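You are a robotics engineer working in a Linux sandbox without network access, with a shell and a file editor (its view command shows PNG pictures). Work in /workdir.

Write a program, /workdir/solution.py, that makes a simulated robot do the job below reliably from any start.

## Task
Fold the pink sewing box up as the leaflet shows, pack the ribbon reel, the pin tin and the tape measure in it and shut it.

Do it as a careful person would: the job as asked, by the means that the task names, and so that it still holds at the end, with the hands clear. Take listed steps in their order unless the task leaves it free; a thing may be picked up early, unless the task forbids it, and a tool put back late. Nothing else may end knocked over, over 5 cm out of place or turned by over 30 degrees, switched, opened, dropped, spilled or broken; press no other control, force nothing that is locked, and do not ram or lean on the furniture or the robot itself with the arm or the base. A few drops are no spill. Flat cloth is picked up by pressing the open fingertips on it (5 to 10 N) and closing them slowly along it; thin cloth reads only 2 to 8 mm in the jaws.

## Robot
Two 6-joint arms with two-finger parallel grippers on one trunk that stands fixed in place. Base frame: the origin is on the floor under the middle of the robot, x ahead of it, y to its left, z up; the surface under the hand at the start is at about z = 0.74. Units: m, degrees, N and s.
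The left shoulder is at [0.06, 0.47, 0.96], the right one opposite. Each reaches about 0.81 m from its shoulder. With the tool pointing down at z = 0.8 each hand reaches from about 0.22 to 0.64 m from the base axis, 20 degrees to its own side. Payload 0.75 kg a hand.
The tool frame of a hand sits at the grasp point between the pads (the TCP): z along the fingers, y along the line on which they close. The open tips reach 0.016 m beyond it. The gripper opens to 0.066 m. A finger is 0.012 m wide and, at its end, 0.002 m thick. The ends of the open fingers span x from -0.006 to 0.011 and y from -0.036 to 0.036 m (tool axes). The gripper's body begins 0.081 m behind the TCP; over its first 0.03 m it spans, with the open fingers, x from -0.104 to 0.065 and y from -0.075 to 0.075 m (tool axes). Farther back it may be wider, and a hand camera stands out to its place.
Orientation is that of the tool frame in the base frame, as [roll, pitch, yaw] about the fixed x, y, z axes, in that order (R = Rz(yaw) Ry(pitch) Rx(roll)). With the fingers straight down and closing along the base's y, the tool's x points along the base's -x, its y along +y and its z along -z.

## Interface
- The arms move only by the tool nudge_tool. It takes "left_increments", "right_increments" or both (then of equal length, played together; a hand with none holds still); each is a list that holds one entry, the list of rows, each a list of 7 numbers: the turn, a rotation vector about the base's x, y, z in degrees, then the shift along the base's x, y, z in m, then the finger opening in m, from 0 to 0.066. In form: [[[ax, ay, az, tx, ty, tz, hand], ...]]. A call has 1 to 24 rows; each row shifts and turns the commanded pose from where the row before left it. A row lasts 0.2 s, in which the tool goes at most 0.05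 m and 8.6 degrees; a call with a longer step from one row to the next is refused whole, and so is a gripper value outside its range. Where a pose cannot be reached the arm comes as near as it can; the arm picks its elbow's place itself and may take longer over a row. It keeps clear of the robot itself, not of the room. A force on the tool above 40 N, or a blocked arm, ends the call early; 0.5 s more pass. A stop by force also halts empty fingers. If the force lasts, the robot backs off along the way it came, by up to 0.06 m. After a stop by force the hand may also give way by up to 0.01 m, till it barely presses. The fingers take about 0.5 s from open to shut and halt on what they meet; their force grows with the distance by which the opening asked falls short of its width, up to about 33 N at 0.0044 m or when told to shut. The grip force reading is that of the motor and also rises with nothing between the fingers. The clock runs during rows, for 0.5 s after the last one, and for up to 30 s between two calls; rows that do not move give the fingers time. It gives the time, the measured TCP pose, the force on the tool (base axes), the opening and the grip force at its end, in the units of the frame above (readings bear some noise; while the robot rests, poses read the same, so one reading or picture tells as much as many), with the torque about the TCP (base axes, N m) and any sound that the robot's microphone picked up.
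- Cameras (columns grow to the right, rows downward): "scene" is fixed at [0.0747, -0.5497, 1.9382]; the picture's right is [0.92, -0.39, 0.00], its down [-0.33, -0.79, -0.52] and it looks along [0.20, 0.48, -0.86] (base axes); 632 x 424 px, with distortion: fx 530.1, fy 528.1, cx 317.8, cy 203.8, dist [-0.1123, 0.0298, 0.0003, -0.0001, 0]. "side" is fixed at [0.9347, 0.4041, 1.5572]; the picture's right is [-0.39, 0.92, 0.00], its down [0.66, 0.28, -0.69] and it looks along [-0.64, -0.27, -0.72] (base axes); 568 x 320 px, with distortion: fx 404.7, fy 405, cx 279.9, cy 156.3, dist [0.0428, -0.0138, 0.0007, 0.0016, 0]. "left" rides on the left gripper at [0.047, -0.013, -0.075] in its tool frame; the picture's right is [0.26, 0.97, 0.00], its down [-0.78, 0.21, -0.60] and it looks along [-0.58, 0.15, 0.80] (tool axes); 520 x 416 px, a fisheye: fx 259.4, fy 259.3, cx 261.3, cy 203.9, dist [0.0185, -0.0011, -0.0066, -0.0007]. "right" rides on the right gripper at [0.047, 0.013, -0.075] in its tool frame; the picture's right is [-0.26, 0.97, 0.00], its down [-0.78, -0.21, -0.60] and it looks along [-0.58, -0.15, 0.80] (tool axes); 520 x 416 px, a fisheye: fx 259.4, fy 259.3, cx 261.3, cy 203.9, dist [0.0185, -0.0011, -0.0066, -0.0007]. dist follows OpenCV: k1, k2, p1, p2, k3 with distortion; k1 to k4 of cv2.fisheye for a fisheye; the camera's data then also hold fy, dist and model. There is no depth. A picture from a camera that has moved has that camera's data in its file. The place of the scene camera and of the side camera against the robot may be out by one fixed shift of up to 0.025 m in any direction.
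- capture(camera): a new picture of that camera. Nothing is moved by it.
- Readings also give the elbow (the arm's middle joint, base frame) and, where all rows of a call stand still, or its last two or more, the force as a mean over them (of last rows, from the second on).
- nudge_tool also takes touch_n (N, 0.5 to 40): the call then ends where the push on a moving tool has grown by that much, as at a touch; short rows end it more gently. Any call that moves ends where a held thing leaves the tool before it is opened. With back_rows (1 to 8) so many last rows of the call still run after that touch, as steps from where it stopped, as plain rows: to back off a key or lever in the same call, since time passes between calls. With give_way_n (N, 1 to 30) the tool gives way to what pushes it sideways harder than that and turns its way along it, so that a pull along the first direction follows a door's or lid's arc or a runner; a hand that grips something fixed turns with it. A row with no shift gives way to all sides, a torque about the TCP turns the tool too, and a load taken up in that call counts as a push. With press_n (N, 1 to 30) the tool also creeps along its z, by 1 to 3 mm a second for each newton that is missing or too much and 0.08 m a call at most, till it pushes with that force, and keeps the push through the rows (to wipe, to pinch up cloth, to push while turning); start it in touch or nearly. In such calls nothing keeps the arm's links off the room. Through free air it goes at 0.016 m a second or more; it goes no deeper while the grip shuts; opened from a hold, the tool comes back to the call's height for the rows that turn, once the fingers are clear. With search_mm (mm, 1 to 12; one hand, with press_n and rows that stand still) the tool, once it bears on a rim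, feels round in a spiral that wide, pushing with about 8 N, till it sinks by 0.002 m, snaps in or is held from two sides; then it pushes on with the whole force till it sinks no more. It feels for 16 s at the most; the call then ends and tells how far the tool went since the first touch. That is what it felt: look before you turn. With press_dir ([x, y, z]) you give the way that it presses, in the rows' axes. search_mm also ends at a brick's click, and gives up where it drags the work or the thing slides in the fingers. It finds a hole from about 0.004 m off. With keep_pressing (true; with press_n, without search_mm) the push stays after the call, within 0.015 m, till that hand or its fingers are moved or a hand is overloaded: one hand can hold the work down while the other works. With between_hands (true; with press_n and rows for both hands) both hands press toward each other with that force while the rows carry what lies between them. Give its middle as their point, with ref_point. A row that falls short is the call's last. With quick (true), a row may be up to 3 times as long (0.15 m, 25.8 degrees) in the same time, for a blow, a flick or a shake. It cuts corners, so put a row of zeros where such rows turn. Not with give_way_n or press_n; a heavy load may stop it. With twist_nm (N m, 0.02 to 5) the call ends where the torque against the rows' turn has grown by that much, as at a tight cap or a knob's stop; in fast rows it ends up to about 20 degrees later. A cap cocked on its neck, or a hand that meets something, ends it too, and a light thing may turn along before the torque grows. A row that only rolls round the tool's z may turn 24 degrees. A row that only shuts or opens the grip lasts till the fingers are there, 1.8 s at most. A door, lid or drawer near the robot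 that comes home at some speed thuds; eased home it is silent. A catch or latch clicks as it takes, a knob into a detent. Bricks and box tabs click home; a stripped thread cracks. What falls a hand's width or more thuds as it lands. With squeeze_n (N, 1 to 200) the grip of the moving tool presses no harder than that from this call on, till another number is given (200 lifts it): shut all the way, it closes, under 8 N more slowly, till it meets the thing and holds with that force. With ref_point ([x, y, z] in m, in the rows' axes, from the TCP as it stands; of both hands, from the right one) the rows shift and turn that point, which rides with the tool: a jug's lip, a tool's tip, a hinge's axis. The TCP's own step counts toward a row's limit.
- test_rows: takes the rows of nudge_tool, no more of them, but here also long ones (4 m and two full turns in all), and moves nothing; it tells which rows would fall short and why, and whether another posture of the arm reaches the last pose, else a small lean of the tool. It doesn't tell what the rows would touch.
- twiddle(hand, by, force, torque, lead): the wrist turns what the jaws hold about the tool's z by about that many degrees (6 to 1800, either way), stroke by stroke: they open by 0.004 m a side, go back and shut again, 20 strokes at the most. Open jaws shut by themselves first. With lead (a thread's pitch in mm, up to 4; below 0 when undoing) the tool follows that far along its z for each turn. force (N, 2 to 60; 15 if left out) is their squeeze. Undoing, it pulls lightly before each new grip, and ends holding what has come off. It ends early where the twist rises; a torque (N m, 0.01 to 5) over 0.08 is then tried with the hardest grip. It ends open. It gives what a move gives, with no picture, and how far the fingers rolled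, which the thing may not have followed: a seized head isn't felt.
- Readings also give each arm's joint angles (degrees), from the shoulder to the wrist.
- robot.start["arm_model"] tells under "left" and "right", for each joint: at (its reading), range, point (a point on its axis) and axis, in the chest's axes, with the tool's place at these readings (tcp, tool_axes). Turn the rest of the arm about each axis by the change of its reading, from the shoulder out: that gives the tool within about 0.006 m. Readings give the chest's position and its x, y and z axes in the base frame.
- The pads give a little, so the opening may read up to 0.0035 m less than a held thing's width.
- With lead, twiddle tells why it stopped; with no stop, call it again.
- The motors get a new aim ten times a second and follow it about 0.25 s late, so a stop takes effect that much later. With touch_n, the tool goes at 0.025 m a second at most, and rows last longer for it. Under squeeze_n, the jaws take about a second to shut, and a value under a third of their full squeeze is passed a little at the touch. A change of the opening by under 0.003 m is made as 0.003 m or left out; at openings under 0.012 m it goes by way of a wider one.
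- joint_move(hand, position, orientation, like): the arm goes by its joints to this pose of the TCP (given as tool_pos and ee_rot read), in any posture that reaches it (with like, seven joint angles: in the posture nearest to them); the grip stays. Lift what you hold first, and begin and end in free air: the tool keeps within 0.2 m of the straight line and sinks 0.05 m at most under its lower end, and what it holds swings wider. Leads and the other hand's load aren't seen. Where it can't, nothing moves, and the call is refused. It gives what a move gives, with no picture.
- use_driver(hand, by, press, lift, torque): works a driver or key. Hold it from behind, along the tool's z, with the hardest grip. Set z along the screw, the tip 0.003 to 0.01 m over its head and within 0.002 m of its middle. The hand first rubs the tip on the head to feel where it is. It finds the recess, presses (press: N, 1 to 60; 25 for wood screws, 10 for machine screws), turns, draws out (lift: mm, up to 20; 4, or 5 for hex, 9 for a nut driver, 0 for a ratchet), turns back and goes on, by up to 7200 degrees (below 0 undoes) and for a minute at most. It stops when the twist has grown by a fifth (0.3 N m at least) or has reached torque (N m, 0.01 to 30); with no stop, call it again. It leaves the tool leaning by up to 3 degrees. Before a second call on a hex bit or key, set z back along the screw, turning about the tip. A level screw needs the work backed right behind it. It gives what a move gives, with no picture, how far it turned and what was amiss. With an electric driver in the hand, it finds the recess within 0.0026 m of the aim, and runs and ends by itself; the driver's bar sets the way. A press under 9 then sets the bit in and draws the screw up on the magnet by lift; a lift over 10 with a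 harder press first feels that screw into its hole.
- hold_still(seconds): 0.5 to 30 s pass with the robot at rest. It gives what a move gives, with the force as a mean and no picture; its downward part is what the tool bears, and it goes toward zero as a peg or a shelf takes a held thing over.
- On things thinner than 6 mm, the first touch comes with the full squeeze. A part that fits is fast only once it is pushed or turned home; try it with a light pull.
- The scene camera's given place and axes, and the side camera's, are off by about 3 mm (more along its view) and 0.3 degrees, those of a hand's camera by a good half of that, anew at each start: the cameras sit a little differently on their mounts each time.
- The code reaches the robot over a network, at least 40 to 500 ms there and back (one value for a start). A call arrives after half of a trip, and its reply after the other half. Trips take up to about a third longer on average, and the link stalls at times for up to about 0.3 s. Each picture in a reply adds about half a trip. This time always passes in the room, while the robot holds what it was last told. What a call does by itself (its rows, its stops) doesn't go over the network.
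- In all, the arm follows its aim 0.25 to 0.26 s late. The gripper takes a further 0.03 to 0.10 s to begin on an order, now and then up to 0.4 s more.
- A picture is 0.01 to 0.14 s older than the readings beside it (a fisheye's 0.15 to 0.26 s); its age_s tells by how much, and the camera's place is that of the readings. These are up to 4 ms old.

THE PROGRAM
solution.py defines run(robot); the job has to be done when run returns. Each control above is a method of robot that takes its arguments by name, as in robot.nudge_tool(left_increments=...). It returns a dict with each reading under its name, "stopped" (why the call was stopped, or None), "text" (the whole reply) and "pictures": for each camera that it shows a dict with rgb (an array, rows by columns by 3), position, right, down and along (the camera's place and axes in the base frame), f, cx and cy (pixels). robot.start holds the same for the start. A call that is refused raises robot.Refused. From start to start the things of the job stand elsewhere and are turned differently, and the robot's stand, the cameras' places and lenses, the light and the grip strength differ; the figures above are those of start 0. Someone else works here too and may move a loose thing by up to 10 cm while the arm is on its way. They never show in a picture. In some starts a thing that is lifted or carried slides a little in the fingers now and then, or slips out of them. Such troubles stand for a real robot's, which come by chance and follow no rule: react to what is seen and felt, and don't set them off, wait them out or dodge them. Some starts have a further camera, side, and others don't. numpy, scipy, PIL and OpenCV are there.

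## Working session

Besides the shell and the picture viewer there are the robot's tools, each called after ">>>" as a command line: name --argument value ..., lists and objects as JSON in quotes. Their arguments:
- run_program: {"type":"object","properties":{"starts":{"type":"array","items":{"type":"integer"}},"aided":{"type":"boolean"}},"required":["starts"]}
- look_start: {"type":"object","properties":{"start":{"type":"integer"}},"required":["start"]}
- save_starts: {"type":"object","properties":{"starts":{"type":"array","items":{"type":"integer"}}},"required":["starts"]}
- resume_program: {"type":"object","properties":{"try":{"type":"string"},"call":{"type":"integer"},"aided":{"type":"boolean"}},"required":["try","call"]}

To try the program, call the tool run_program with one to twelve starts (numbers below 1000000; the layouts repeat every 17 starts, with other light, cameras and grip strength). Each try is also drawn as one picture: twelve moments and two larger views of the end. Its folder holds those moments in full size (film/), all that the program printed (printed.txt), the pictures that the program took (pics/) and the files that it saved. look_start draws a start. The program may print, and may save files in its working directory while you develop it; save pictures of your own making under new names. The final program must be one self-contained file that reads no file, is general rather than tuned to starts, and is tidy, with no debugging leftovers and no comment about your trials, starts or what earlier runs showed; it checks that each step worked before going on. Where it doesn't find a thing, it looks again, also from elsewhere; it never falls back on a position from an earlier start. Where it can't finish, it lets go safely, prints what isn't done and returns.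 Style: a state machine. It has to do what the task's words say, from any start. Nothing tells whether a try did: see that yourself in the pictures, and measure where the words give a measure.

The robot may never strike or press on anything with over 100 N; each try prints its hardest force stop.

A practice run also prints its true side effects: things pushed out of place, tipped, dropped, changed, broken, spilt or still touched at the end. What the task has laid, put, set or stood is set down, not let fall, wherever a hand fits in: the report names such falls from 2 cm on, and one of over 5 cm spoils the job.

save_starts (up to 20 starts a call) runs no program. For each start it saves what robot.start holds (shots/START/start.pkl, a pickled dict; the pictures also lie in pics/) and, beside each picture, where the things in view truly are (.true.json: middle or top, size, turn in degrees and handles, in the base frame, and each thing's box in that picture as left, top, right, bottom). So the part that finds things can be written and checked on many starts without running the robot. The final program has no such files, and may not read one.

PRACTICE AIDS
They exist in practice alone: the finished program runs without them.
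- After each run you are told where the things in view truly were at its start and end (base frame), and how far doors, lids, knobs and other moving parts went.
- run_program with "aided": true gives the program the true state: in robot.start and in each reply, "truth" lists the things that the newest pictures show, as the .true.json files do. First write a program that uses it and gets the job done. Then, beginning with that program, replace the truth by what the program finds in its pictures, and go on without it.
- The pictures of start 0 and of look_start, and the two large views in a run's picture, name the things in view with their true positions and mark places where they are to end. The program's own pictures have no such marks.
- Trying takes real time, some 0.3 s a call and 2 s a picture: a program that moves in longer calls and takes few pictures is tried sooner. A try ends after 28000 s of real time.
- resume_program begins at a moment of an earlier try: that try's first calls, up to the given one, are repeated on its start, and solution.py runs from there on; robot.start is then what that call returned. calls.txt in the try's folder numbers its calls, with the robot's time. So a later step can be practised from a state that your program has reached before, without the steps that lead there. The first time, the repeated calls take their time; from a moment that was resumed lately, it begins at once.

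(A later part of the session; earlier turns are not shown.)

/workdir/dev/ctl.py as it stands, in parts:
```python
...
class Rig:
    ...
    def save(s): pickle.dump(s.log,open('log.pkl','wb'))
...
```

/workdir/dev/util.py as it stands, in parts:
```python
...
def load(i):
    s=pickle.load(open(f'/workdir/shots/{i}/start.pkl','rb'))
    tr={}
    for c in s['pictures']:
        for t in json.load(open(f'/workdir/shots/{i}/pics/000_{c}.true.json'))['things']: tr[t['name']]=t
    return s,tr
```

```bash
cd /workdir && cat dev/kinlib.py dev/vis0.py dev/cal.py dev/devrig.py dev/e16.py dev/e15.py dev/mock.py; cat last.sh; ls runs
```

```text
SIDE={'left':-1.0,'right':1.0}
def Rz(a): c,s=np.cos(a),np.sin(a); return np.array([[c,-s,0],[s,c,0],[0,0,1.]])
def Ry(a): c,s=np.cos(a),np.sin(a); return np.array([[c,0,s],[0,1.,0],[-s,0,c]])
def Rx(a): c,s=np.cos(a),np.sin(a); return np.array([[1.,0,0],[0,c,-s],[0,s,c]])
def shoulder(h): return np.array([0.06,-0.47*SIDE[h],0.96])
def chain(h,q):
    s=SIDE[h]; S=shoulder(h)
    R1=Rz(s*q[0]); R2=R1@Ry(q[1]); E=S+R2@[0.0596,0,0.3]; R3=R2@Ry(q[2]); W=E+R3@[0,0,0.3]
    R4=R3@Rz(s*q[3]); R5=R4@Ry(q[4]); R=R5@Rz(s*q[5]); P=W+R[:,2]*0.1998
    A=np.array([[0,0,s],R1[:,1],R1[:,1],s*R3[:,2],R4[:,1],s*R[:,2]]); O=np.array([S,S,E,W,W,W])
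    return P,R,A,O
def fk(h,q): return chain(h,q)[:2]
def jac(h,q):
    P,R,A,O=chain(h,q); return np.vstack([np.cross(A,P-O).T,A.T])
def ik(h,P,R,near=None):
    s=SIDE[h]; W=P-R[:,2]*0.1998-shoulder(h); q0=np.arctan2(W[1],W[0]); r=np.hypot(W[0],W[1]); d=np.linalg.norm(W)
    a=np.hypot(0.0596,0.3); b=0.3; off=np.arctan2(0.0596,0.3)
    c=(d*d-a*a-b*b)/(2*a*b)
    if c>1: return None
    e=np.arccos(max(c,-1)); q1=np.arctan2(r,W[2])-np.arctan2(b*np.sin(e),a+b*np.cos(e))-off; q2=e+off
    M=(Rz(q0)@Ry(q1+q2)).T@R
    out=[]
    for f in (1,-1):
        q4=f*np.arccos(np.clip(M[2,2],-1,1)); q3=np.arctan2(f*M[1,2],f*M[0,2]); q5=np.arctan2(f*M[2,1],-f*M[2,0])
        out.append(np.array([s*q0,q1,q2,s*q3,q4,s*q5]))
    if near is None: return out[0]
    return min(out,key=lambda q:np.abs(q-near).sum())
def qread(rep,h):
    q=np.radians(np.delete(rep[h+'_joint angles'],2)); r=ik(h,np.array(rep[h+'_tool_pos']),rpy(rep[h+'_ee_rot']),q)
    return q if r is None or np.abs(r-q).max()>0.01 else r
from scipy.ndimage import map_coordinates
def project(cam,P,pose=None):
    o,C=pose if pose is not None else cam_pose(cam)
    x,y,z=np.moveaxis((np.asarray(P,float)-o)@C,-1,0); k=cam['dist']
    if cam['model']=='fisheye':
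        r=np.hypot(x,y)+1e-12; t=np.arctan2(r,z); t2=t*t
        td=t*(1+t2*(k[0]+t2*(k[1]+t2*(k[2]+t2*k[3])))); a=x/r*td; b=y/r*td; bad=t>1.3
    else:
        a=x/z; b=y/z; r2=a*a+b*b; g=1+r2*(k[0]+r2*(k[1]+r2*k[4]))
        a,b=a*g+2*k[2]*a*b+k[3]*(r2+2*a*a), b*g+k[2]*(r2+2*b*b)+2*k[3]*a*b; bad=(z<=0)|(r2>1.2)
    uv=np.stack([cam['cx']+cam['f']*a,cam['cy']+cam['fy']*b],-1); uv[bad]=-1e4
    return uv
def cam_pose(cam):
    C=np.stack([cam['right'],cam['down'],cam['along']],1).astype(float); u,_,vt=np.linalg.svd(C)
    return np.array(cam['position'],float),u@vt
def pinkness(cam):
    if 'm' not in cam:
        c=cv2.GaussianBlur(cam['rgb'].astype(np.float32),(0,0),0.7)+3
        cam['m']=np.log(c[...,0]*c[...,2]/c[...,1]**2); cam['v']=c.max(2); cam['bg']=np.log(c[...,2]/c[...,1]); cam['lg']=np.log(c[...,0])
    return cam['m']
def sample(img,uv,cval=0): return map_coordinates(img,[uv[...,1],uv[...,0]],order=1,cval=cval)
HALF=[(0,-200.5),(33,-200.5),(33,-203.3),(68.5,-203.3),(68.5,-200.2),(86.8,-200),(89.3,-153),(95,-152.6),(129.5,-152.6),(139.4,-133),(139.4,-94),(141,-93),(141,93),(139,94),(139,130),(129,150),(95,150),(90,151),(104,160),(113,170),(121,183),(126.5,197),(126.5,307),(86,323.5),(81,329),(70,370.5),(0,370.5)]
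def outline_points(half,step=0.005):
    H=np.array(half)/1000; poly=np.vstack([H,H[::-1]*[-1,1]]); P=[];N=[]
    for a,b in zip(poly[:-1],poly[1:]):
        L=np.linalg.norm(b-a)
        if L<0.012: continue
        t=(b-a)/L
        for s in np.linspace(0.004,L-0.004,max(1,int(L/step))): P.append([*(a+s*t),0]); N.append([t[1],-t[0],0])
    return np.array(P),np.array(N)
def fit_flat(cam,pose,P,N,ranges=(30,30,20,12,6,4,3,3)):
    m=pinkness(cam); o,C=pose
    for rng in ranges:
        Q=P.copy(); Q[:,2]=np.where(((o-P)*N).sum(1)>0,0.002,0.003)
        uv=project(cam,Q,(o,C)); T=np.cross([0,0,1],N)
        t=project(cam,Q+1e-3*T,(o,C))-uv; n=np.c_[t[:,1],-t[:,0]]; n/=np.linalg.norm(n,axis=1)[:,None]+1e-9
        n*=np.sign(((project(cam,Q+1e-3*N,(o,C))-uv)*n).sum(1))[:,None]
        s=np.arange(-rng-3,rng+3.01,0.5); pts=uv[:,None]+s[None,:,None]*n[:,None]
        M=sample(m,pts); Vv=sample(cam['v'],pts)
        ins,out=M[:,:-12],M[:,12:]; ok=(ins>0.2)&(out<0.05)&(Vv[:,:-12]>55)&(Vv[:,12:]>55)
        gr=(M[:,4:-8]-M[:,8:-4])*ok; k=gr.argmax(1); i=np.arange(len(P)); good=gr[i,k]>0.1
        w=np.maximum(gr-0.6*gr[i,k][:,None],0)*(np.abs(np.arange(gr.shape[1])-k[:,None])<5); d=(w*s[6:-6]).sum(1)/(w.sum(1)+1e-9)
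        if good.sum()<20: return (o,C),0,99
        tgt=uv+d[:,None]*n; Qg,ng,tg=Q[good],n[good],tgt[good]
        for it in range(4):
            u0=project(cam,Qg,(o,C)); r=((tg-u0)*ng).sum(1); J=[]
            for j in range(6):
                e=np.zeros(6); e[j]=1e-5; J.append(((project(cam,Qg,(o+e[:3],rv(e[3:])@C))-u0)*ng).sum(1)/1e-5)
            J=np.array(J).T; sc=max(0.4,1.5*np.median(np.abs(r))); W=1/(1+(r/sc)**2)
            dx=np.linalg.solve(J.T@(J*W[:,None])+np.diag([1e3]*3+[50]*3)*sc**2,J.T@(W*r)); o=o+dx[:3]; C=rv(dx[3:])@C
    k=np.abs(r)<1.0; cam['obs']=(Qg[k],ng[k],tg[k])
    return (o,C),int((np.abs(r)<1.2).sum()),float(np.median(np.abs(r)))
def box_pose(t):
    return np.array([t['centre'][0],t['centre'][1],0.74]),Rz(np.radians(t['yaw']))

CREASES=[((-85,96.5),(85,96.5)),((-80,146.2),(80,146.2)),((-75,329),(75,329)),((-25,-96.5),(25,-96.5))]+[((k*a[0],a[1]),(k*b[0],b[1])) for k in (1,-1) for a,b in [((91.5,-85),(91.5,85)),((86,160),(86,318)),((100,93.2),(135,93.2)),((100,-93.2),(135,-93.2))]]
from scipy.optimize import least_squares
TABLE=0.74
def top_view(cam,pose,xs,ys,z):
    X,Y=np.meshgrid(xs,ys); uv=project(cam,np.stack([X,Y,np.full_like(X,z)],-1),pose); m=pinkness(cam)
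    seen=sample(cam['v'],uv)>60
    return np.where(seen,np.where((sample(m,uv)>0.15)&(sample(cam['bg'],uv)>-0.15),1.,-1.),0).astype(np.float32)
def locate_blank(cams):
    res=0.006; xs=np.arange(-0.1,1.0,res); ys=np.arange(-0.6,0.95,res)
    M=sum(top_view(c,cam_pose(c),xs,ys,TABLE+0.003) for c in cams).clip(-1,1)
    H=np.array(HALF)/1000; poly=np.vstack([H,H[::-1]*[-1,1]]); n=70; best=(-1e9,)
    for yaw in np.radians(np.arange(-180,180,3)):
        T=np.zeros((2*n+1,2*n+1),np.uint8); cv2.fillPoly(T,[np.round((poly@Rz(yaw)[:2,:2].T/res+n)*16).astype(np.int32)],1,shift=4)
        K=2.*T-cv2.dilate(T,np.ones((15,15),np.uint8)); S=cv2.filter2D(M,-1,K.astype(np.float32),borderType=cv2.BORDER_CONSTANT)
        j,i=np.unravel_index(S.argmax(),S.shape); best=max(best,(S[j,i]/np.abs(K).sum(),xs[i],ys[j],yaw))
    return best
def pose_info(cam,pose):
    Q,n,t=cam['obs']; o,C=pose; u0=project(cam,Q,pose); J=[]
    for j in range(6):
        e=np.zeros(6); e[j]=1e-5; J.append(((project(cam,Q,(o+e[:3],rv(e[3:])@C))-u0)*n).sum(1)/1e-5)
    J=np.array(J).T; return J.T@J/2.0**2
class Calib:
    def __init__(s,g):
        s.g=g; s.views=[]; s.x={h:np.zeros(12) for h in g.arm}; s.boxes=[]; s.PN=outline_points(HALF)
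    def camera(s,h,q,mount,x=None):
        x=s.x[h] if x is None else x; p,R=fk(h,q+x[:6]); return p+R@(mount[0]+x[6:9]),R@rv(x[9:12])@mount[1]
    def look(s,h,tag='',keep=None):
        g=s.g
        if g.mock: return True
        P,N=s.PN; k=keep(P*1000) if keep else np.ones(len(P),bool); cam=g.snap(h,tag)['pictures'][h]; q=g.arm[h].q; p,R=fk(h,q); o,C=cam_pose(cam); mount=(R.T@(o-p),R.T@C)
        o,C=s.camera(h,q,mount); pose,n,r=fit_flat(cam,(g.B.T@(o-g.c),g.B.T@C),P[k],N[k])
        P_('  look',h,tag,n,round(r,2))
        if n<50 or r>0.6: return False
        cov=np.linalg.inv(pose_info(cam,pose)+np.eye(6))+np.diag([0.0008]*3+[0.002]*3)**2
        s.views.append((h,q.copy(),mount,pose,np.linalg.cholesky(np.linalg.inv(cov)).T,len(s.boxes)-1)); s.solve(); return True
    def moved(s,x,y,yaw): s.boxes.append(np.array([x,y,yaw])); s.place()
    def place(s): b=s.boxes[-1]; s.g.c=np.array([b[0],b[1],TABLE]); s.g.B=Rz(b[2])
    def solve(s):
        sig=np.array([*np.radians([0.4,0.8,0.8,2,2,3]),*[0.0017]*3,*[0.003]*3]); b0=np.ravel(s.boxes)
        def res(z):
            x={'left':z[:12],'right':z[12:24]}; b=z[24:].reshape(-1,3); out=[z[:12]/sig,z[12:24]/sig,(z[24:]-b0)/0.2]
            for h,q,mount,(o,C),Wt,k in s.views:
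                o2,C2=s.camera(h,q,mount,x[h]); B=Rz(b[k,2]); out.append(Wt@np.r_[B.T@(o2-[*b[k,:2],TABLE])-o,logm(B.T@C2@C.T)])
            return np.concatenate(out)
        r=least_squares(res,np.r_[s.x['left'],s.x['right'],b0],x_scale=0.01,loss='soft_l1',f_scale=3); z=r.x; s.res=r.fun
        s.x={'left':z[:12],'right':z[12:24]}; s.boxes=list(z[24:].reshape(-1,3)); s.place()
        for h,a in s.g.arm.items(): a.off=s.x[h][:6].copy()
def aim(h,target,tilt,az,roll,dist):
    """hand pose whose camera looks at the target from dist away"""
    az=np.radians(az); R=rv(np.radians(tilt)*np.array([-np.sin(az),np.cos(az),0]))@Rz(np.radians(roll))@np.diag([-1.,1,-1])
    along=R@[-0.58,-0.15*SIDE[h],0.80]
    return dict(p=target-along*dist-R@[0.047,0.013*SIDE[h],-0.091],R=R)
import base64,copy
class Counted:
    def __init__(s,r,n): s.r=r; s.n=n; s.start=r.start; s.Refused=r.Refused
    def __getattr__(s,k):
        f=getattr(s.r,k)
        def call(*a,**kw): s.n+=1; return f(*a,**kw)
        return call
_Rig=Rig
class Rig(_Rig):
    def __init__(s,robot):
        s.states={}; s.mock=getattr(robot,'mock',None) is True; s.cal=None; st=pickle.loads(base64.b64decode(RESUME)) if RESUME else None
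        if st and 'left_tool_pos' not in robot.start: robot.start.update(st['last'])
        super().__init__(Counted(robot,st['n'] if st else 0))
        if st:
            for h in s.arm: s.arm[h].__dict__.update(st['arm'][h])
            s.c,s.B=st['c'],st['B']; s.ang=st.get('ang',{}); s.dz=st.get('dz',{}); s.cal=Calib(s); s.cal.__dict__.update(st['cal']); s.truth={**st['truth'],**s.truth}
    def keep(s): s.states[s.r.n]=copy.deepcopy(dict(n=s.r.n,ang=s.ang,dz=getattr(s,'dz',{}),cal={k:v for k,v in s.cal.__dict__.items() if k not in('g','PN')} if s.cal else None,arm={h:a.__dict__ for h,a in s.arm.items()},c=getattr(s,'c',None),B=getattr(s,'B',None),truth=s.truth,last={k:v for k,v in s.last.items() if k not in('pictures','arm_model','truth')}))
    def move(s,*a,**k): r=super().move(*a,**k); s.keep(); return r
    def mark(s,t):
        s.keep(); P_('== call',s.r.n,t)
        if s.mock: s.r.r.tag=t; s.r.r.OFF.update({h:a.off for h,a in s.arm.items()})
    def save(s):
        if s.mock: print([w for w in s.worst if w[0]<8])
        super().save(); pickle.dump(s.states,open('states.pkl','wb'))
def run(robot):
    g=Rig(robot); g.ang={('side',1):80,('side',-1):80}; g.cal.moved(0.391,0.131,rad(9))
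    try:
        ears(g,1); ears(g,-1); g.snap('scene','ears'); g.snap('side','ears'); front(g); wrap(g)
        g.mark('end')
    finally: g.save()
def run(robot):
    g=Rig(robot)
    try:
        release(g,'right'); park(g,'right'); drag(g,(0.385,0.13,rad(10)))
        precrease(g,-1); precrease(g,1)
        side(g,1); side(g,-1); park(g,'left','right'); g.snap('scene')
        g.mark('sides')
    finally: g.save()
import sys,runpy,os,copy,numpy as np
sys.path.insert(0,'/workdir/dev')
from util import load
from scipy.spatial.transform import Rotation as Rot
os.makedirs('/tmp/mock',exist_ok=True); os.chdir('/tmp/mock')
M=runpy.run_path('/workdir/solution.py')
from scipy.spatial import cKDTree
OFF={h:np.zeros(6) for h in ('left','right')}
def blk(x,y,z,st=10):
    a=[np.linspace(*r,max(2,int((r[1]-r[0])/st)+1)) for r in (x,y,z)]; G=np.stack(np.meshgrid(*a),-1).reshape(-1,3)
    return G[sum((G[:,i]==r[0])|(G[:,i]==r[1]) for i,r in enumerate((x,y,z)))>0]
BODY=np.vstack([blk((-35,30),(-76,76),(88,125)),blk((-112,-35),(-24,24),(112,160)),blk((30,65),(-25,25),(85,125)),blk((-32,32),(-32,32),(125,250))])
FING=np.vstack([blk((-6-21*min(z,57)/57,6+21*min(z,57)/57),(0,2+24*min(z,57)/57),(z,z+.01),8) for z in range(0,90,8)])
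def cloud(h,q,w):
    p,R,A,O=M['chain'](h,q); P=np.vstack([BODY,FING+[0,w*500,0],FING*[1,-1,1]-[0,w*500,0]])*[1,1,-1]/1000+[0,0,0.016]; return p+P@R.T,O
class Robot:
    class Refused(Exception): pass
    def __init__(s,i):
        st,tr=load(i); st=dict(st); st['truth']=list(tr.values()); s.start=st; s.cur={k:v for k,v in st.items() if k!='pictures'}
        if M.get('RESUME'):
            import pickle,base64; z=pickle.loads(base64.b64decode(M['RESUME'])); st.update(z['last']); s.cur.update(z['last']); st['truth']=list(z['truth'].values()); s.cur['truth']=st['truth']
        s.cmd={h:(np.array(st[h+'_tool_pos']),M['rpy'](st[h+'_ee_rot'])) for h in ('left','right')}; s.q={h:M['qread'](st,h) for h in s.cmd}; s.n=0; s.tag=''
        if M.get('RESUME'): s.cmd={h:z['arm'][h]['cmd'] for h in s.cmd}
    def rep(s):
        for h in s.cmd:
            p,R=M['fk'](h,s.q[h]); s.cur[h+'_tool_pos']=list(p); s.cur[h+'_ee_rot']=list(Rot.from_matrix(R).as_euler('xyz',degrees=True)); s.cur[h+'_joint angles']=list(np.insert(np.degrees(s.q[h]),2,0))
        s.cur['stopped']=None; s.cur['text']='chest axes\n'; return dict(s.cur)
    def nudge_tool(s,left_increments=None,right_increments=None,**kw):
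        s.n+=1; play=np.radians([0.14,1.1,0.35,0.2,0.2,0.2])
        n=len((left_increments or right_increments)[0]); assert 1<=n<=24; warn={}
        for k in range(n):
            for h,r in (('left',left_increments),('right',right_increments)):
                if r is None: continue
                x=r[0][k]; assert len(r[0])==n
                assert np.linalg.norm(x[:3])<=8.6 and np.linalg.norm(x[3:6])<=0.05 and 0<=x[6]<=0.066,x
                p,R=s.cmd[h]; s.cmd[h]=(p+x[3:6],M['rv'](np.radians(x[:3]))@R); q=M['ik'](h,*s.cmd[h],s.q[h])
                if q is None: warn['UNREACH '+h]=1; continue
                d=np.degrees(q)
                if abs(d[4])<8 or d[1]>66 or d[4]>126 or d[4]<-105 or abs(d[3])>175 or abs(d[5])>175 or d[2]<12: warn['LIMIT '+h]=d.round()
                s.q[h]=s.plan[h][k]; s.cur[h+'_opening']=x[6]
            C={h:cloud(h,s.q[h]+OFF[h],s.cur[h+'_opening'])[0] for h in s.q}; dd=cKDTree(C['left']).query(C['right'],distance_upper_bound=0.05)[0].min()
            if dd<0.015: warn['hands']=min(warn.get('hands',99),round(dd*1000))
            for h,c in C.items():
                z=c[:len(BODY),2].min()-0.74
                if z<0.006: warn['table '+h]=min(warn.get('table '+h,99),round(z*1000))
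                z=np.maximum(c[:,0]-0.175,c[:,2]-0.833).min()
                if z<0.004: warn['platform '+h]=min(warn.get('platform '+h,99),round(z*1000))
        if warn and (s.tag,str(warn))!=getattr(s,'lw',0): print(s.n,s.tag,warn); s.lw=(s.tag,str(warn))
        s.cur['time_s']=round(s.cur['time_s']+0.2*n+0.7,1); return s.rep()
    def capture(s,camera): return dict(pictures={camera:s.start['pictures'].get(camera,s.start['pictures']['scene'])},truth=s.start['truth'],text='')
    def hold_still(s,seconds): return s.rep()
for i in sys.argv[1:]:
    r=Robot(int(i)%17); r.mock=True; r.OFF=OFF; M['run'](r); print('start',i,'calls',r.n,'time',r.cur['time_s'])
#!/bin/bash
ls -d /workdir/runs/* | sort | tail -1
002_start9
003_start15
003_start26
003_start9
004_start9
005_start9
006_start18
006_start33
006_start9
007_start33
007_start9
008_start9
009_start9
010_start9
011_start9
012_start9
013_start9
014_start9
015_start9
016_start9
017_start9
018_start15
019_start15
020_start15
021_start15
022_start15
023_start15
024_start15
025_start15
026_start15
```

```bash
cd /workdir && cat runs/026*/out.txt | cut -c1-260; ls runs/026*/ runs/026*/film runs/026*/pics | head -80
```

```text
== call 106 ears 1
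  choose ear left [10  0  0] 10 ok
  choose ear left [ 10 -15   0] 10 ok
  choose hold right [   0.   -60.    24.  -142.8] 10 ok
hold t=232.3 r p [  4.  -55.6   6.4] err [-0.4  1.1  0.9] [-0.1  0.   0. ] F [ 0.4  1.4 14.6] q [60 58 56 -6 40 18] o 0.0394
ear t=241.2 l p [66.9 69.8 36.8] err [1.8 2.3 0.2] [0.  0.1 0.4] F [-7.9  9.6  2. ] q [ 32  31 100   4  40 -11] o 0.0
    {'ls': 80.4, 'lfe': -0.9, 'lbe': -0.9, 'rs': 84.1, 'rfe': -0.9, 'llw': 1.4, 'rlw': 1.4, 'rbe': 138.4} [0.393, 0.135, 0.741] 10.0 0
   off {'ls': 80.4, 'lfe': -0.9, 'lbe': -0.9, 'rs': 78.1, 'rfe': -0.9, 'llw': 1.4, 'rlw': 1.3, 'rbe': 81.4} [0.393, 0.135, 0.741] 10.0 0
ear t=258.2 l p [-65.4  69.9  35.7] err [-0.2  2.5 -0.9] [0.3 0.3 0.3] F [-3.1  6.3  2.7] q [ 45  20 121   5  31 -14] o 0.0
    {'ls': 84.5, 'lfe': -0.9, 'lbe': 144.0, 'rs': 78.1, 'rfe': -0.9, 'llw': 1.4, 'rlw': 1.3, 'rbe': 81.4} [0.393, 0.135, 0.741] 10.0 0
   off {'ls': 78.2, 'lfe': -0.9, 'lbe': 83.5, 'rs': 78.1, 'rfe': -0.9, 'llw': 1.4, 'rlw': 1.3, 'rbe': 81.4} [0.393, 0.135, 0.741] 10.0 0
== call 124 ears -1
  choose ear right [40  0 45] 5 sing
  choose ear right [10  0  0] 10 ok
  choose hold left [  0.   60.   18.  140.3] 10 hand
hold t=277.4 l p [ 6.  54.5  8.5] err [ 1.6 -1.9  3.6] [-0.5 -0.5  0. ] F [ 3.9 -4.5 25.6] q [ 42  28 116 -12  19  28] o 0.0396
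ear t=284.8 r p [ 70.2 -65.9  35.6] err [ 1.2 -1.4 -0.3] [-0.1 -0.1  0. ] F [-13.  -11.4   4.6] q [ 51  55  62  18  21 -68] o 0.0
    {'ls': 78.2, 'lfe': -0.9, 'lbe': 83.5, 'rs': 74.0, 'rfe': 137.6, 'llw': 1.4, 'rlw': 1.3, 'rbe': 81.4} [0.394, 0.134, 0.741] 10.0 0
   off {'ls': 78.2, 'lfe': -0.9, 'lbe': 83.5, 'rs': 74.0, 'rfe': 80.8, 'llw': 1.4, 'rlw': 1.3, 'rbe': 81.4} [0.394, 0.134, 0.741] 10.0 0
ear t=301.4 r p [-61.7 -69.4  38.4] err [ 4.5 -2.8  1.9] [-0.3 -0.4  0.1] F [-10.7 -17.3   1.8] q [62 52 58  2 57  1] o 0.0
    {'ls': 91.0, 'lfe': 145.0, 'lbe': 83.5, 'rs': 74.0, 'rfe': 80.8, 'llw': 1.4, 'rlw': 1.3, 'rbe': 81.4} [0.394, 0.134, 0.741] 10.0 0
   off {'ls': 80.2, 'lfe': 85.0, 'lbe': 83.5, 'rs': 74.0, 'rfe': 80.8, 'llw': 1.4, 'rlw': 1.3, 'rbe': 81.4} [0.394, 0.134, 0.741] 10.0 0
== call 140 front
  choose edge right [   0.  -200.5   20.    16.    -1. ] 10 ok
  choose hold left [  0.    0.   18.  125.3] 10 ok
hold t=319.9 l p [ 3.2 -5.7  8.6] err [-0.1 -1.   3.7] [-0.4 -0.3  0. ] F [ 7.2 -8.4 28.6] q [ 45  34 105   0  24   4] o 0.0396
down [9.2 0. ] dz 1.0 F [-9. -7.  9.]     {'ls': 80.2, 'lfe': 85.0, 'lbe': 83.5, 'rs': 74.0, 'rfe': 80.8, 'llw': 1.4, 'rlw': 1.3, 'rbe': 81.4} [0.394, 0.134, 0.741] 10.0 0
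push [0.  0.2] dz 1.0 F [ -9. -24.   9.]     {'ls': 80.2, 'lfe': 85.0, 'lbe': 83.5, 'rs': 74.0, 'rfe': 80.8, 'llw': 1.4, 'rlw': 1.3, 'rbe': 81.4} [0.394, 0.134, 0.741] 10.0 0
15 [-8.8 32.6] dz 1.0 F [  2. -10.  -1.]     {'ls': 80.2, 'lfe': 85.0, 'fw': 1.8, 'wt': 19.6, 'lbe': 83.5, 'iw': 15.0, 'rs': 74.0, 'rfe': 80.8, 'llw': 1.4, 'rlw': 1.3, 'rbe': 81.4} [0.394, 0.134, 0.741] 9.0 0
36 [-38.1  65.5] dz 1.0 F [-0. -2. -7.]     {'ls': 80.2, 'lfe': 85.0, 'wt': 7.2, 'lbe': 83.5, 'rs': 74.0, 'rfe': 80.8, 'llw': 1.4, 'rlw': 1.3, 'rbe': 81.4} [0.394, 0.134, 0.741] 9.0 0
off [11.  29.6] dz 1.0 F [11.  9. -6.]     {'ls': 80.2, 'lfe': 85.0, 'wt': 7.2, 'lbe': 83.5, 'rs': 74.0, 'rfe': 80.8, 'llw': 1.4, 'rlw': 1.3, 'rbe': 81.4} [0.394, 0.134, 0.741] 9.0 0
== call 151 wrap
  choose wrap right [ 15 -20] 1 reach
  choose hold left [  0.   70.   18.  125.3] 10 ok
hold t=342.3 l p [ 4.7 64.4  8.3] err [ 1.4 -0.9  3.4] [-0.  0. -0.] F [-2.3  1.7 23.3] q [ 38  28 118   7  18  -9] o 0.0296
enter [-187.6   14.    35.     0. ] [ -13.3 -189.7   15.5] 0.0 22.8 [-7. -6.  4.]
    {'ls': 80.2, 'lfe': 85.0, 'wt': 7.2, 'lbe': 83.5, 'rs': 74.0, 'rfe': 80.7, 'llw': 1.4, 'rlw': 1.3, 'rbe': 81.4} [0.394, 0.134, 0.741] 10.0 0
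up [-100.    93.4   40.     0. ] [ -13.6 -101.7   94.3] 0.0 23.0 [-7. -6.  3.]
    {'ls': 80.2, 'lfe': 85.0, 'wt': 7.2, 'lbe': 83.5, 'rs': 74.0, 'rfe': 80.7, 'llw': 1.4, 'rlw': 1.3, 'rbe': 81.4} [0.394, 0.134, 0.741] 9.0 0
over [-53.8  52.2  26.2  50.4] [-13.  -77.6  42.8] 0.0501 0.0 [-10. -10.   3.]
    {'ls': 80.2, 'lfe': 85.0, 'wt': 7.2, 'lbe': 83.5, 'rs': 74.0, 'rfe': 80.7, 'llw': 1.4, 'rlw': 1.3, 'rbe': 81.4} [0.394, 0.133, 0.741] 9.0 0
down [-76.1  17.4   1.   22.9] [-14.  -86.9  20.1] 0.023 0.1 [1. 1. 3.]
    {'ls': 80.2, 'lfe': 85.0, 'wt': 7.2, 'lbe': 83.5, 'rs': 74.0, 'rfe': 80.7, 'llw': 1.4, 'rlw': 1.3, 'rbe': 81.4} [0.394, 0.133, 0.741] 9.0 0
== call 160 pinch
14 [-14.9 -93.9  19. ] 0.014 0.0 [11. 15. -6.]
    {'ls': 80.2, 'lfe': 85.0, 'wt': 7.2, 'lbe': 83.5, 'rs': 74.0, 'rfe': 80.7, 'llw': 1.4, 'rlw': 1.3, 'rbe': 81.4} [0.394, 0.133, 0.741] 9.0 0
0 [-14.1 -93.   19.6] 0.0 23.3 [-12. -15.   3.]
    {'ls': 79.8, 'lfe': 85.0, 'wt': 7.2, 'lbe': 83.5, 'rs': 74.0, 'rfe': 80.7, 'llw': 1.4, 'rlw': 1.3, 'rbe': 81.4} [0.394, 0.133, 0.741] 9.0 0
   open {'ls': 79.8, 'lfe': 85.0, 'wt': 7.2, 'lbe': 83.5, 'rs': 74.0, 'rfe': 80.7, 'llw': 1.4, 'rlw': 1.3, 'rbe': 81.4} [0.394, 0.133, 0.741] 9.0 0
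   off {'ls': 79.8, 'lfe': 85.0, 'wt': 7.2, 'lbe': 83.5, 'rs': 74.0, 'rfe': 80.7, 'llw': 1.4, 'rlw': 1.3, 'rbe': 81.4} [0.394, 0.133, 0.741] 9.0 0
== call 167 end
runs/026_start15/:
calls.txt
film
film.png
log.pkl
out.txt
pics
printed.txt
solution.py
states.pkl

runs/026_start15/film:
00_50s.png
01_68s.png
02_89s.png
03_101s.png
04_124s.png
05_150s.png
06_178s.png
07_215s.png
08_250s.png
09_280s.png
10_313s.png
11_367s.png

runs/026_start15/pics:
136_scene.json
136_scene.png
175_scene.json
175_scene.png
176_side.json
176_side.png
196_left.json
196_left.png
198_left.json
198_left.png
201_left.json
201_left.png
204_left.json
204_left.png
205_right.json
205_right.png
```

View /workdir/start0/pics/000_scene.png

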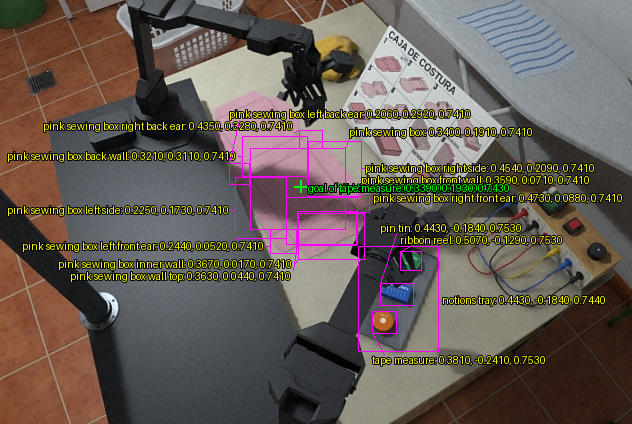

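```bash
cd /workdir && python3 -c "
from PIL import Image
a=Image.open('runs/026_start15/pics/175_scene.png'); b=Image.open('runs/026_start15/pics/176_side.png')
print(a.size,b.size)
W=Image.new('RGB',(a.width*2+0,a.height*2+b.height*2)); W.paste(a.resize((a.width*2,a.height*2)),(0,0)); W.paste(b.resize((b.width*2,b.height*2)),(0,a.height*2)); W.save('v/a.png')"; cat runs/026_start15/printed.txt | tail -20
```

```text
(632, 424) (568, 320)
```

View /workdir/v/a.png

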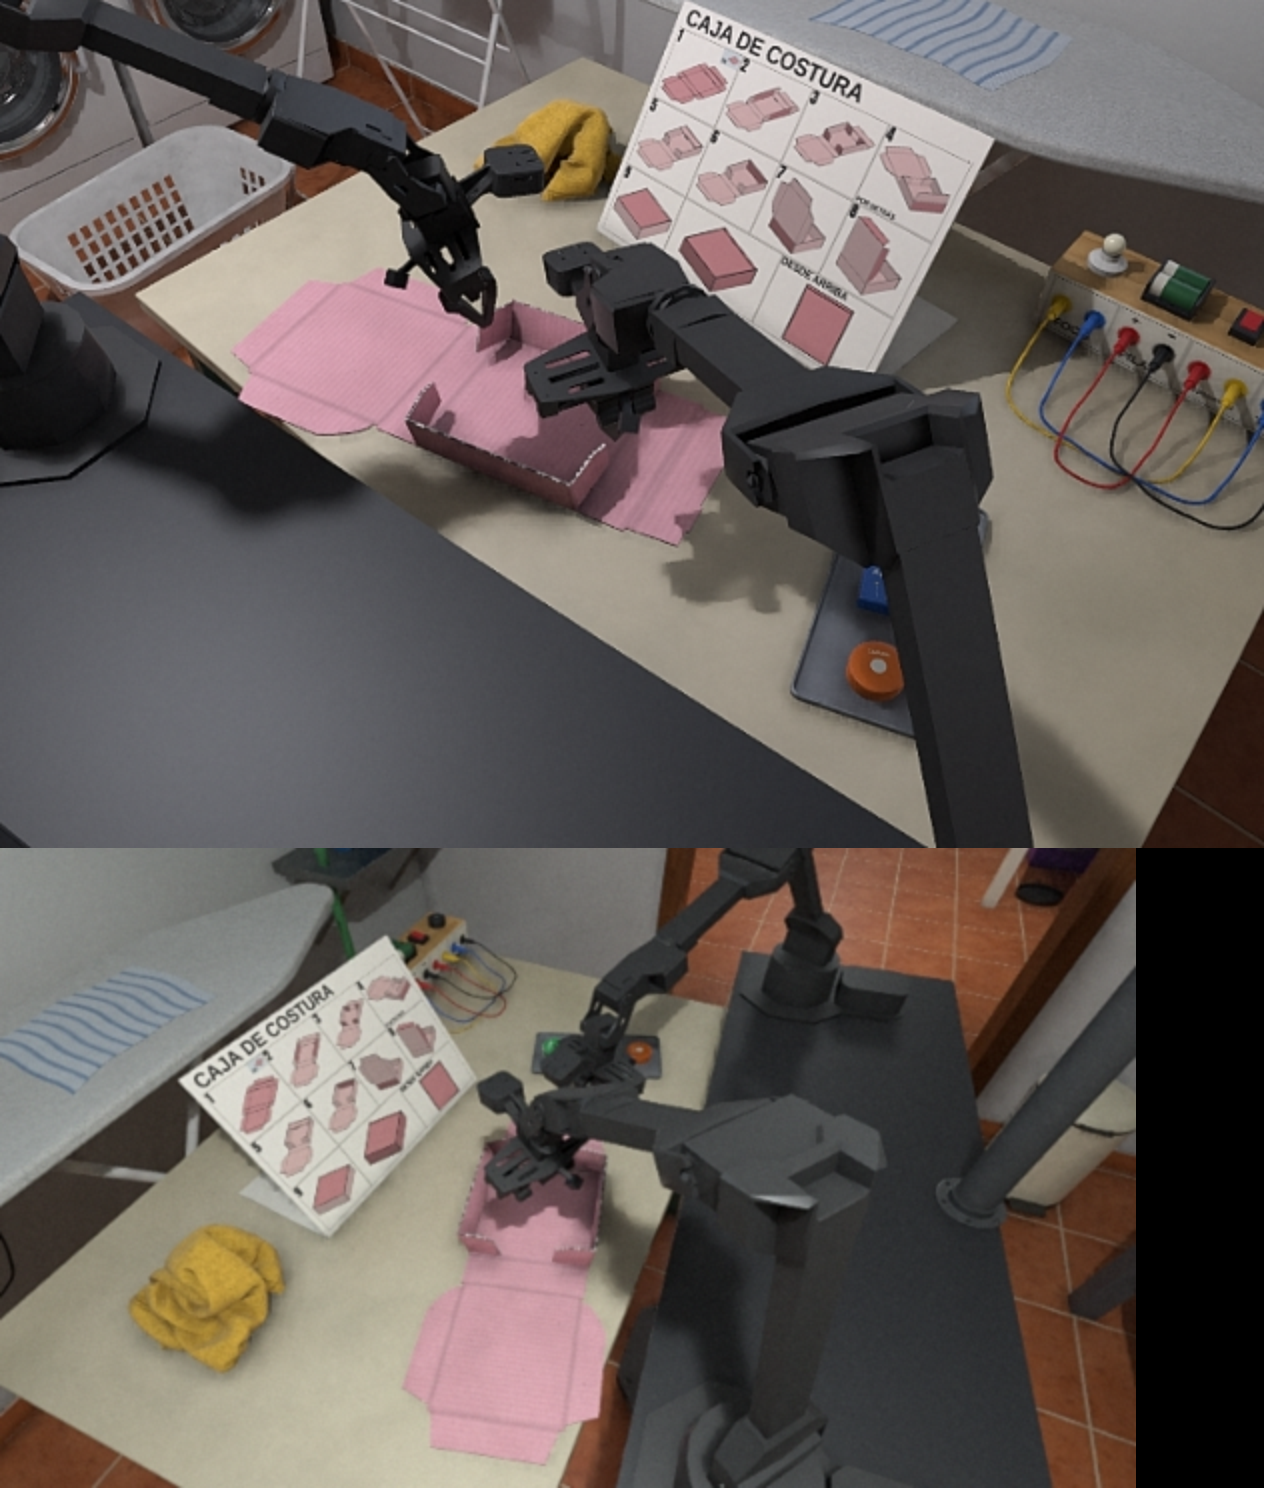

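```bash
cd /workdir && python3 - <<'E'
import pickle,sys
sys.path.insert(0,'dev')
from util import load
import numpy as np
st,tr=load(15)
for k,v in tr.items(): print(k,{a:b for a,b in v.items() if a not in('name','box')})
for i in range(17):
    st,tr=load(i); t=tr['notions tray']; print(i,tr['pink sewing box']['centre'][:2],tr['pink sewing box']['yaw'],'tray',t['centre'][:2],t['yaw'],[ (tr[n]['centre'][:2],tr[n]['yaw']) for n in('ribbon reel','pin tin','tape measure')], 'side' in st['pictures'])
E
cat dev/util.py; head -c 1500 runs/026_start15/calls.txt
```

```text
pink sewing box {'centre': [0.404, 0.082, 0.741], 'size': [0.183, 0.193, 0.003], 'yaw': -2.0, 'tilt': 0, 'foot_top_z': [0.74, 0.743]}
ribbon reel {'centre': [0.492, -0.251, 0.753], 'size': [0.052, 0.052, 0.019], 'yaw': -86.0, 'tilt': 0, 'foot_top_z': [0.744, 0.763]}
pink sewing box inside {'top': [0.404, 0.084, 0.743], 'size': [0.156, 0.156], 'yaw': -2.0}
pin tin {'centre': [0.409, -0.272, 0.753], 'size': [0.068, 0.044, 0.018], 'yaw': -72.0, 'tilt': 0, 'foot_top_z': [0.744, 0.762]}
tape measure {'centre': [0.328, -0.295, 0.753], 'size': [0.055, 0.05, 0.018], 'yaw': -66.0, 'tilt': 0, 'foot_top_z': [0.744, 0.762]}
pink sewing box left side {'centre': [0.287, 0.086, 0.741], 'moves': 'turns', 'axis': [0.03, 1.0, 0.0], 'pivot': [0.312, 0.085, 0.741], 'now': 0.0, 'shut_open': [90.0, 0.0]}
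notions tray {'centre': [0.409, -0.272, 0.744], 'size': [0.13, 0.26, 0.009], 'yaw': -76.0, 'tilt': 0, 'foot_top_z': [0.74, 0.749]}
pink sewing box left front ear {'centre': [0.283, -0.037, 0.741], 'handles': [[0.293, -0.06, 0.741]], 'moves': 'turns', 'axis': [-1.0, 0.03, 0.0], 'pivot': [0.284, -0.007, 0.741], 'now': -0.0, 'shut_open': [90.0, 0.0]}
pink sewing box front wall {'centre': [0.399, -0.039, 0.741], 'moves': 'turns', 'axis': [-1.0, 0.03, 0.0], 'pivot': [0.4, -0.015, 0.741], 'now': -0.0, 'shut_open': [90.0, 0.0]}
pink sewing box wall top {'centre': [0.399, -0.067, 0.741], 'moves': 'turns', 'axis': [-1.0, 0.03, 0.0], 'pivot': [0.399, -0.064, 0.741], 'now': -0.0, 'shut_open': [90.0, 0.0]}
pink sewing box left back ear {'centre': [0.292, 0.206, 0.741], 'handles': [[0.302, 0.227, 0.741]], 'moves': 'turns', 'axis': [1.0, -0.03, 0.0], 'pivot': [0.29, 0.179, 0.741], 'now': 0.0, 'shut_open': [90.0, 0.0]}
pink sewing box inner wall {'centre': [0.398, -0.095, 0.741], 'handles': [[0.397, -0.111, 0.741]], 'moves': 'turns', 'axis': [-1.0, 0.03, 0.0], 'pivot': [0.398, -0.07, 0.741], 'now': 0.0, 'shut_open': [90.0, 0.0]}
pink sewing box back wall {'centre': [0.408, 0.203, 0.741], 'moves': 'turns', 'axis': [1.0, -0.03, 0.0], 'pivot': [0.407, 0.178, 0.741], 'now': -0.0, 'shut_open': [90.0, 0.0]}
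pink sewing box right side {'centre': [0.52, 0.078, 0.741], 'moves': 'turns', 'axis': [-0.03, -1.0, 0.0], 'pivot': [0.495, 0.079, 0.741], 'now': 0.0, 'shut_open': [90.0, 0.0]}
pink sewing box right front ear {'centre': [0.515, -0.044, 0.741], 'handles': [[0.51, -0.067, 0.741]], 'moves': 'turns', 'axis': [-1.0, 0.03, 0.0], 'pivot': [0.517, -0.015, 0.741], 'now': -0.0, 'shut_open': [90.0, 0.0]}
black test lead {'centre': [0.717, -0.45, 0.758], 'corners': [[0.68, -0.513, 0.742], [0.791, -0.54, 0.785], [0.806, -0.377, 0.785], [0.689, -0.381, 0.753]], 'top_z': 0.785}
0 [0.34, 0.191] 9.0 tray [0.443, -0.184] -49.0 [([0.507, -0.129], -59.0), ([0.443, -0.184], -45.0), ([0.381, -0.241], -39.0)] True
1 [0.434, 0.162] 10.0 tray [0.548, -0.222] 117.0 [([0.472, -0.26], 107.0), ([0.548, -0.222], 121.0), ([0.623, -0.182], 127.0)] True
2 [0.386, 0.127] -16.0 tray [0.431, -0.272] -101.0 [([0.514, -0.287], -111.0), ([0.431, -0.272], -97.0), ([0.347, -0.258], -91.0)] True
3 [0.462, 0.097] 13.0 tray [0.428, -0.283] -50.0 [([0.493, -0.229], -60.0), ([0.428, -0.283], -46.0), ([0.365, -0.339], -40.0)] True
4 [0.326, 0.126] 20.0 tray [0.373, -0.303] -44.0 [([0.433, -0.242], -54.0), ([0.373, -0.303], -40.0), ([0.316, -0.365], -34.0)] True
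5 [0.355, 0.1] 15.0 tray [0.37, -0.313] 74.0 [([0.288, -0.29], 64.0), ([0.37, -0.313], 78.0), ([0.452, -0.334], 84.0)] True
6 [0.477, 0.201] -2.0 tray [0.435, -0.164] 65.0 [([0.358, -0.129], 55.0), ([0.435, -0.164], 69.0), ([0.513, -0.197], 75.0)] True
7 [0.439, 0.14] 25.0 tray [0.495, -0.3] 140.0 [([0.44, -0.366], 130.0), ([0.495, -0.3], 144.0), ([0.547, -0.234], 150.0)] True
8 [0.355, 0.109] 9.0 tray [0.376, -0.305] -157.0 [([0.409, -0.383], -167.0), ([0.376, -0.305], -153.0), ([0.341, -0.228], -147.0)] True
9 [0.355, 0.049] -3.0 tray [0.432, -0.336] 62.0 [([0.357, -0.297], 52.0), ([0.432, -0.336], 66.0), ([0.508, -0.373], 72.0)] True
10 [0.453, 0.109] -3.0 tray [0.546, -0.225] 85.0 [([0.461, -0.217], 75.0), ([0.546, -0.225], 89.0), ([0.631, -0.23], 95.0)] True
11 [0.459, 0.173] -8.0 tray [0.419, -0.179] 87.0 [([0.335, -0.174], 77.0), ([0.419, -0.179], 91.0), ([0.504, -0.181], 97.0)] True
12 [0.446, 0.192] -2.0 tray [0.408, -0.264] -167.0 [([0.426, -0.347], -177.0), ([0.408, -0.264], -163.0), ([0.386, -0.182], -157.0)] True
13 [0.35, 0.156] 28.0 tray [0.42, -0.264] -41.0 [([0.476, -0.2], -51.0), ([0.42, -0.264], -37.0), ([0.367, -0.33], -31.0)] True
14 [0.478, 0.197] -1.0 tray [0.393, -0.173] 104.0 [([0.31, -0.194], 94.0), ([0.393, -0.173], 108.0), ([0.474, -0.15], 114.0)] True
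15 [0.404, 0.082] -2.0 tray [0.409, -0.272] -76.0 [([0.492, -0.251], -86.0), ([0.409, -0.272], -72.0), ([0.328, -0.295], -66.0)] True
16 [0.5, 0.267] -9.0 tray [0.434, -0.118] -123.0 [([0.505, -0.165], -133.0), ([0.434, -0.118], -119.0), ([0.362, -0.074], -113.0)] True
import cv2,numpy as np,json,pickle
def project(cam,P):
    P=np.asarray(P,float); d=P-np.asarray(cam['position'])
    x=d@np.asarray(cam['right']); y=d@np.asarray(cam['down']); z=d@np.asarray(cam['along'])
    k=cam['dist']
    if cam['model']=='fisheye':
        r=np.hypot(x,y)+1e-12; t=np.arctan2(r,z); t2=t*t
        td=t*(1+t2*(k[0]+t2*(k[1]+t2*(k[2]+t2*k[3]))))
        a=x/r*td; b=y/r*td
        bad=t>1.35
    else:
        a=x/z; b=y/z; r2=a*a+b*b; g=1+r2*(k[0]+r2*(k[1]+r2*k[4]))
        a,b=a*g+2*k[2]*a*b+k[3]*(r2+2*a*a), b*g+k[2]*(r2+2*b*b)+2*k[3]*a*b
        bad=(z<=0)|(r2>1.2)
    uv=np.stack([cam['cx']+cam['f']*a,cam['cy']+cam['fy']*b],-1)
    uv[bad]=-1e4
    return uv
def rectify(cam,c,yaw,z,ur,vr,res):
    u=np.arange(ur[0],ur[1],res); v=np.arange(vr[1],vr[0],-res)
    U,V=np.meshgrid(u,v); cs,sn=np.cos(yaw),np.sin(yaw)
    P=np.stack([c[0]+cs*U-sn*V,c[1]+sn*U+cs*V,np.full_like(U,z)],-1)
    uv=project(cam,P).astype(np.float32)
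    return cv2.remap(cam['rgb'],uv[...,0],uv[...,1],cv2.INTER_CUBIC)
def load(i):
    s=pickle.load(open(f'/workdir/shots/{i}/start.pkl','rb'))
    tr={}
    for c in s['pictures']:
        for t in json.load(open(f'/workdir/shots/{i}/pics/000_{c}.true.json'))['things']: tr[t['name']]=t
    return s,tr
1 0.4 s capture
2 0.7 s capture
3 3.6 s nudge_tool
4 3.7 s capture
5 4.0 s capture
6 6.6 s nudge_tool
7 6.7 s capture
8 7.0 s capture
9 10.8 s nudge_tool
10 11.0 s capture
11 11.2 s capture
12 14.5 s nudge_tool
13 14.6 s capture
14 15.0 s capture
15 16.0 s nudge_tool
16 20.9 s nudge_tool
17 21.9 s nudge_tool
18 22.9 s nudge_tool
19 24.8 s nudge_tool
20 27.2 s nudge_tool
21 28.4 s nudge_tool
22 31.2 s nudge_tool
23 31.4 s capture
24 35.3 s nudge_tool
25 37.1 s nudge_tool
26 38.7 s nudge_tool
27 40.0 s nudge_tool
28 43.9 s nudge_tool
29 44.0 s capture
30 48.1 s nudge_tool
31 49.1 s nudge_tool
32 50.2 s nudge_tool
33 52.0 s nudge_tool
34 54.9 s nudge_tool
35 56.9 s nudge_tool
36 60.5 s nudge_tool
37 61.6 s nudge_tool
38 62.6 s nudge_tool
39 64.5 s nudge_tool
40 66.9 s nudge_tool
41 68.1 s nudge_tool
42 72.0 s nudge_tool
43 72.1 s capture
44 75.3 s nudge_tool
45 77.1 s nudge_tool
46 78.8 s nudge_tool
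47 80.0 s nudge_tool
48 82.6 s nudge_tool
49 82.7 s capture
50 84.3 s nudge_tool
51 87.4 s nudge_tool
52 89.2 s nudge_tool
53 93.0 s nudge_tool
54 95.1 s nudge_tool
55 97.5 s nudge_tool
56 100.8 s nudge_tool
57 105.6 s nudge_tool
58 108.7 s nudge_tool
59 111.3 s nudge_tool
60 114.1 s nudge_tool
61 117.3 s nudge_tool
62 118.4 s nudge_tool
63 119.4 s nudge_tool
64 121.2 s nudge_tool
65 124.5 s nudge_tool
66 125.5 s nudge_tool
67 127.5 s nudge_tool
68 130.0 s nudge_tool
69 133.2 s nudge_tool
70 138.1 s nudge_tool
71 141.1 s nudge_tool
72 143.8 s nudge_tool
73 146.3 s nudge_tool
74 149.8
```

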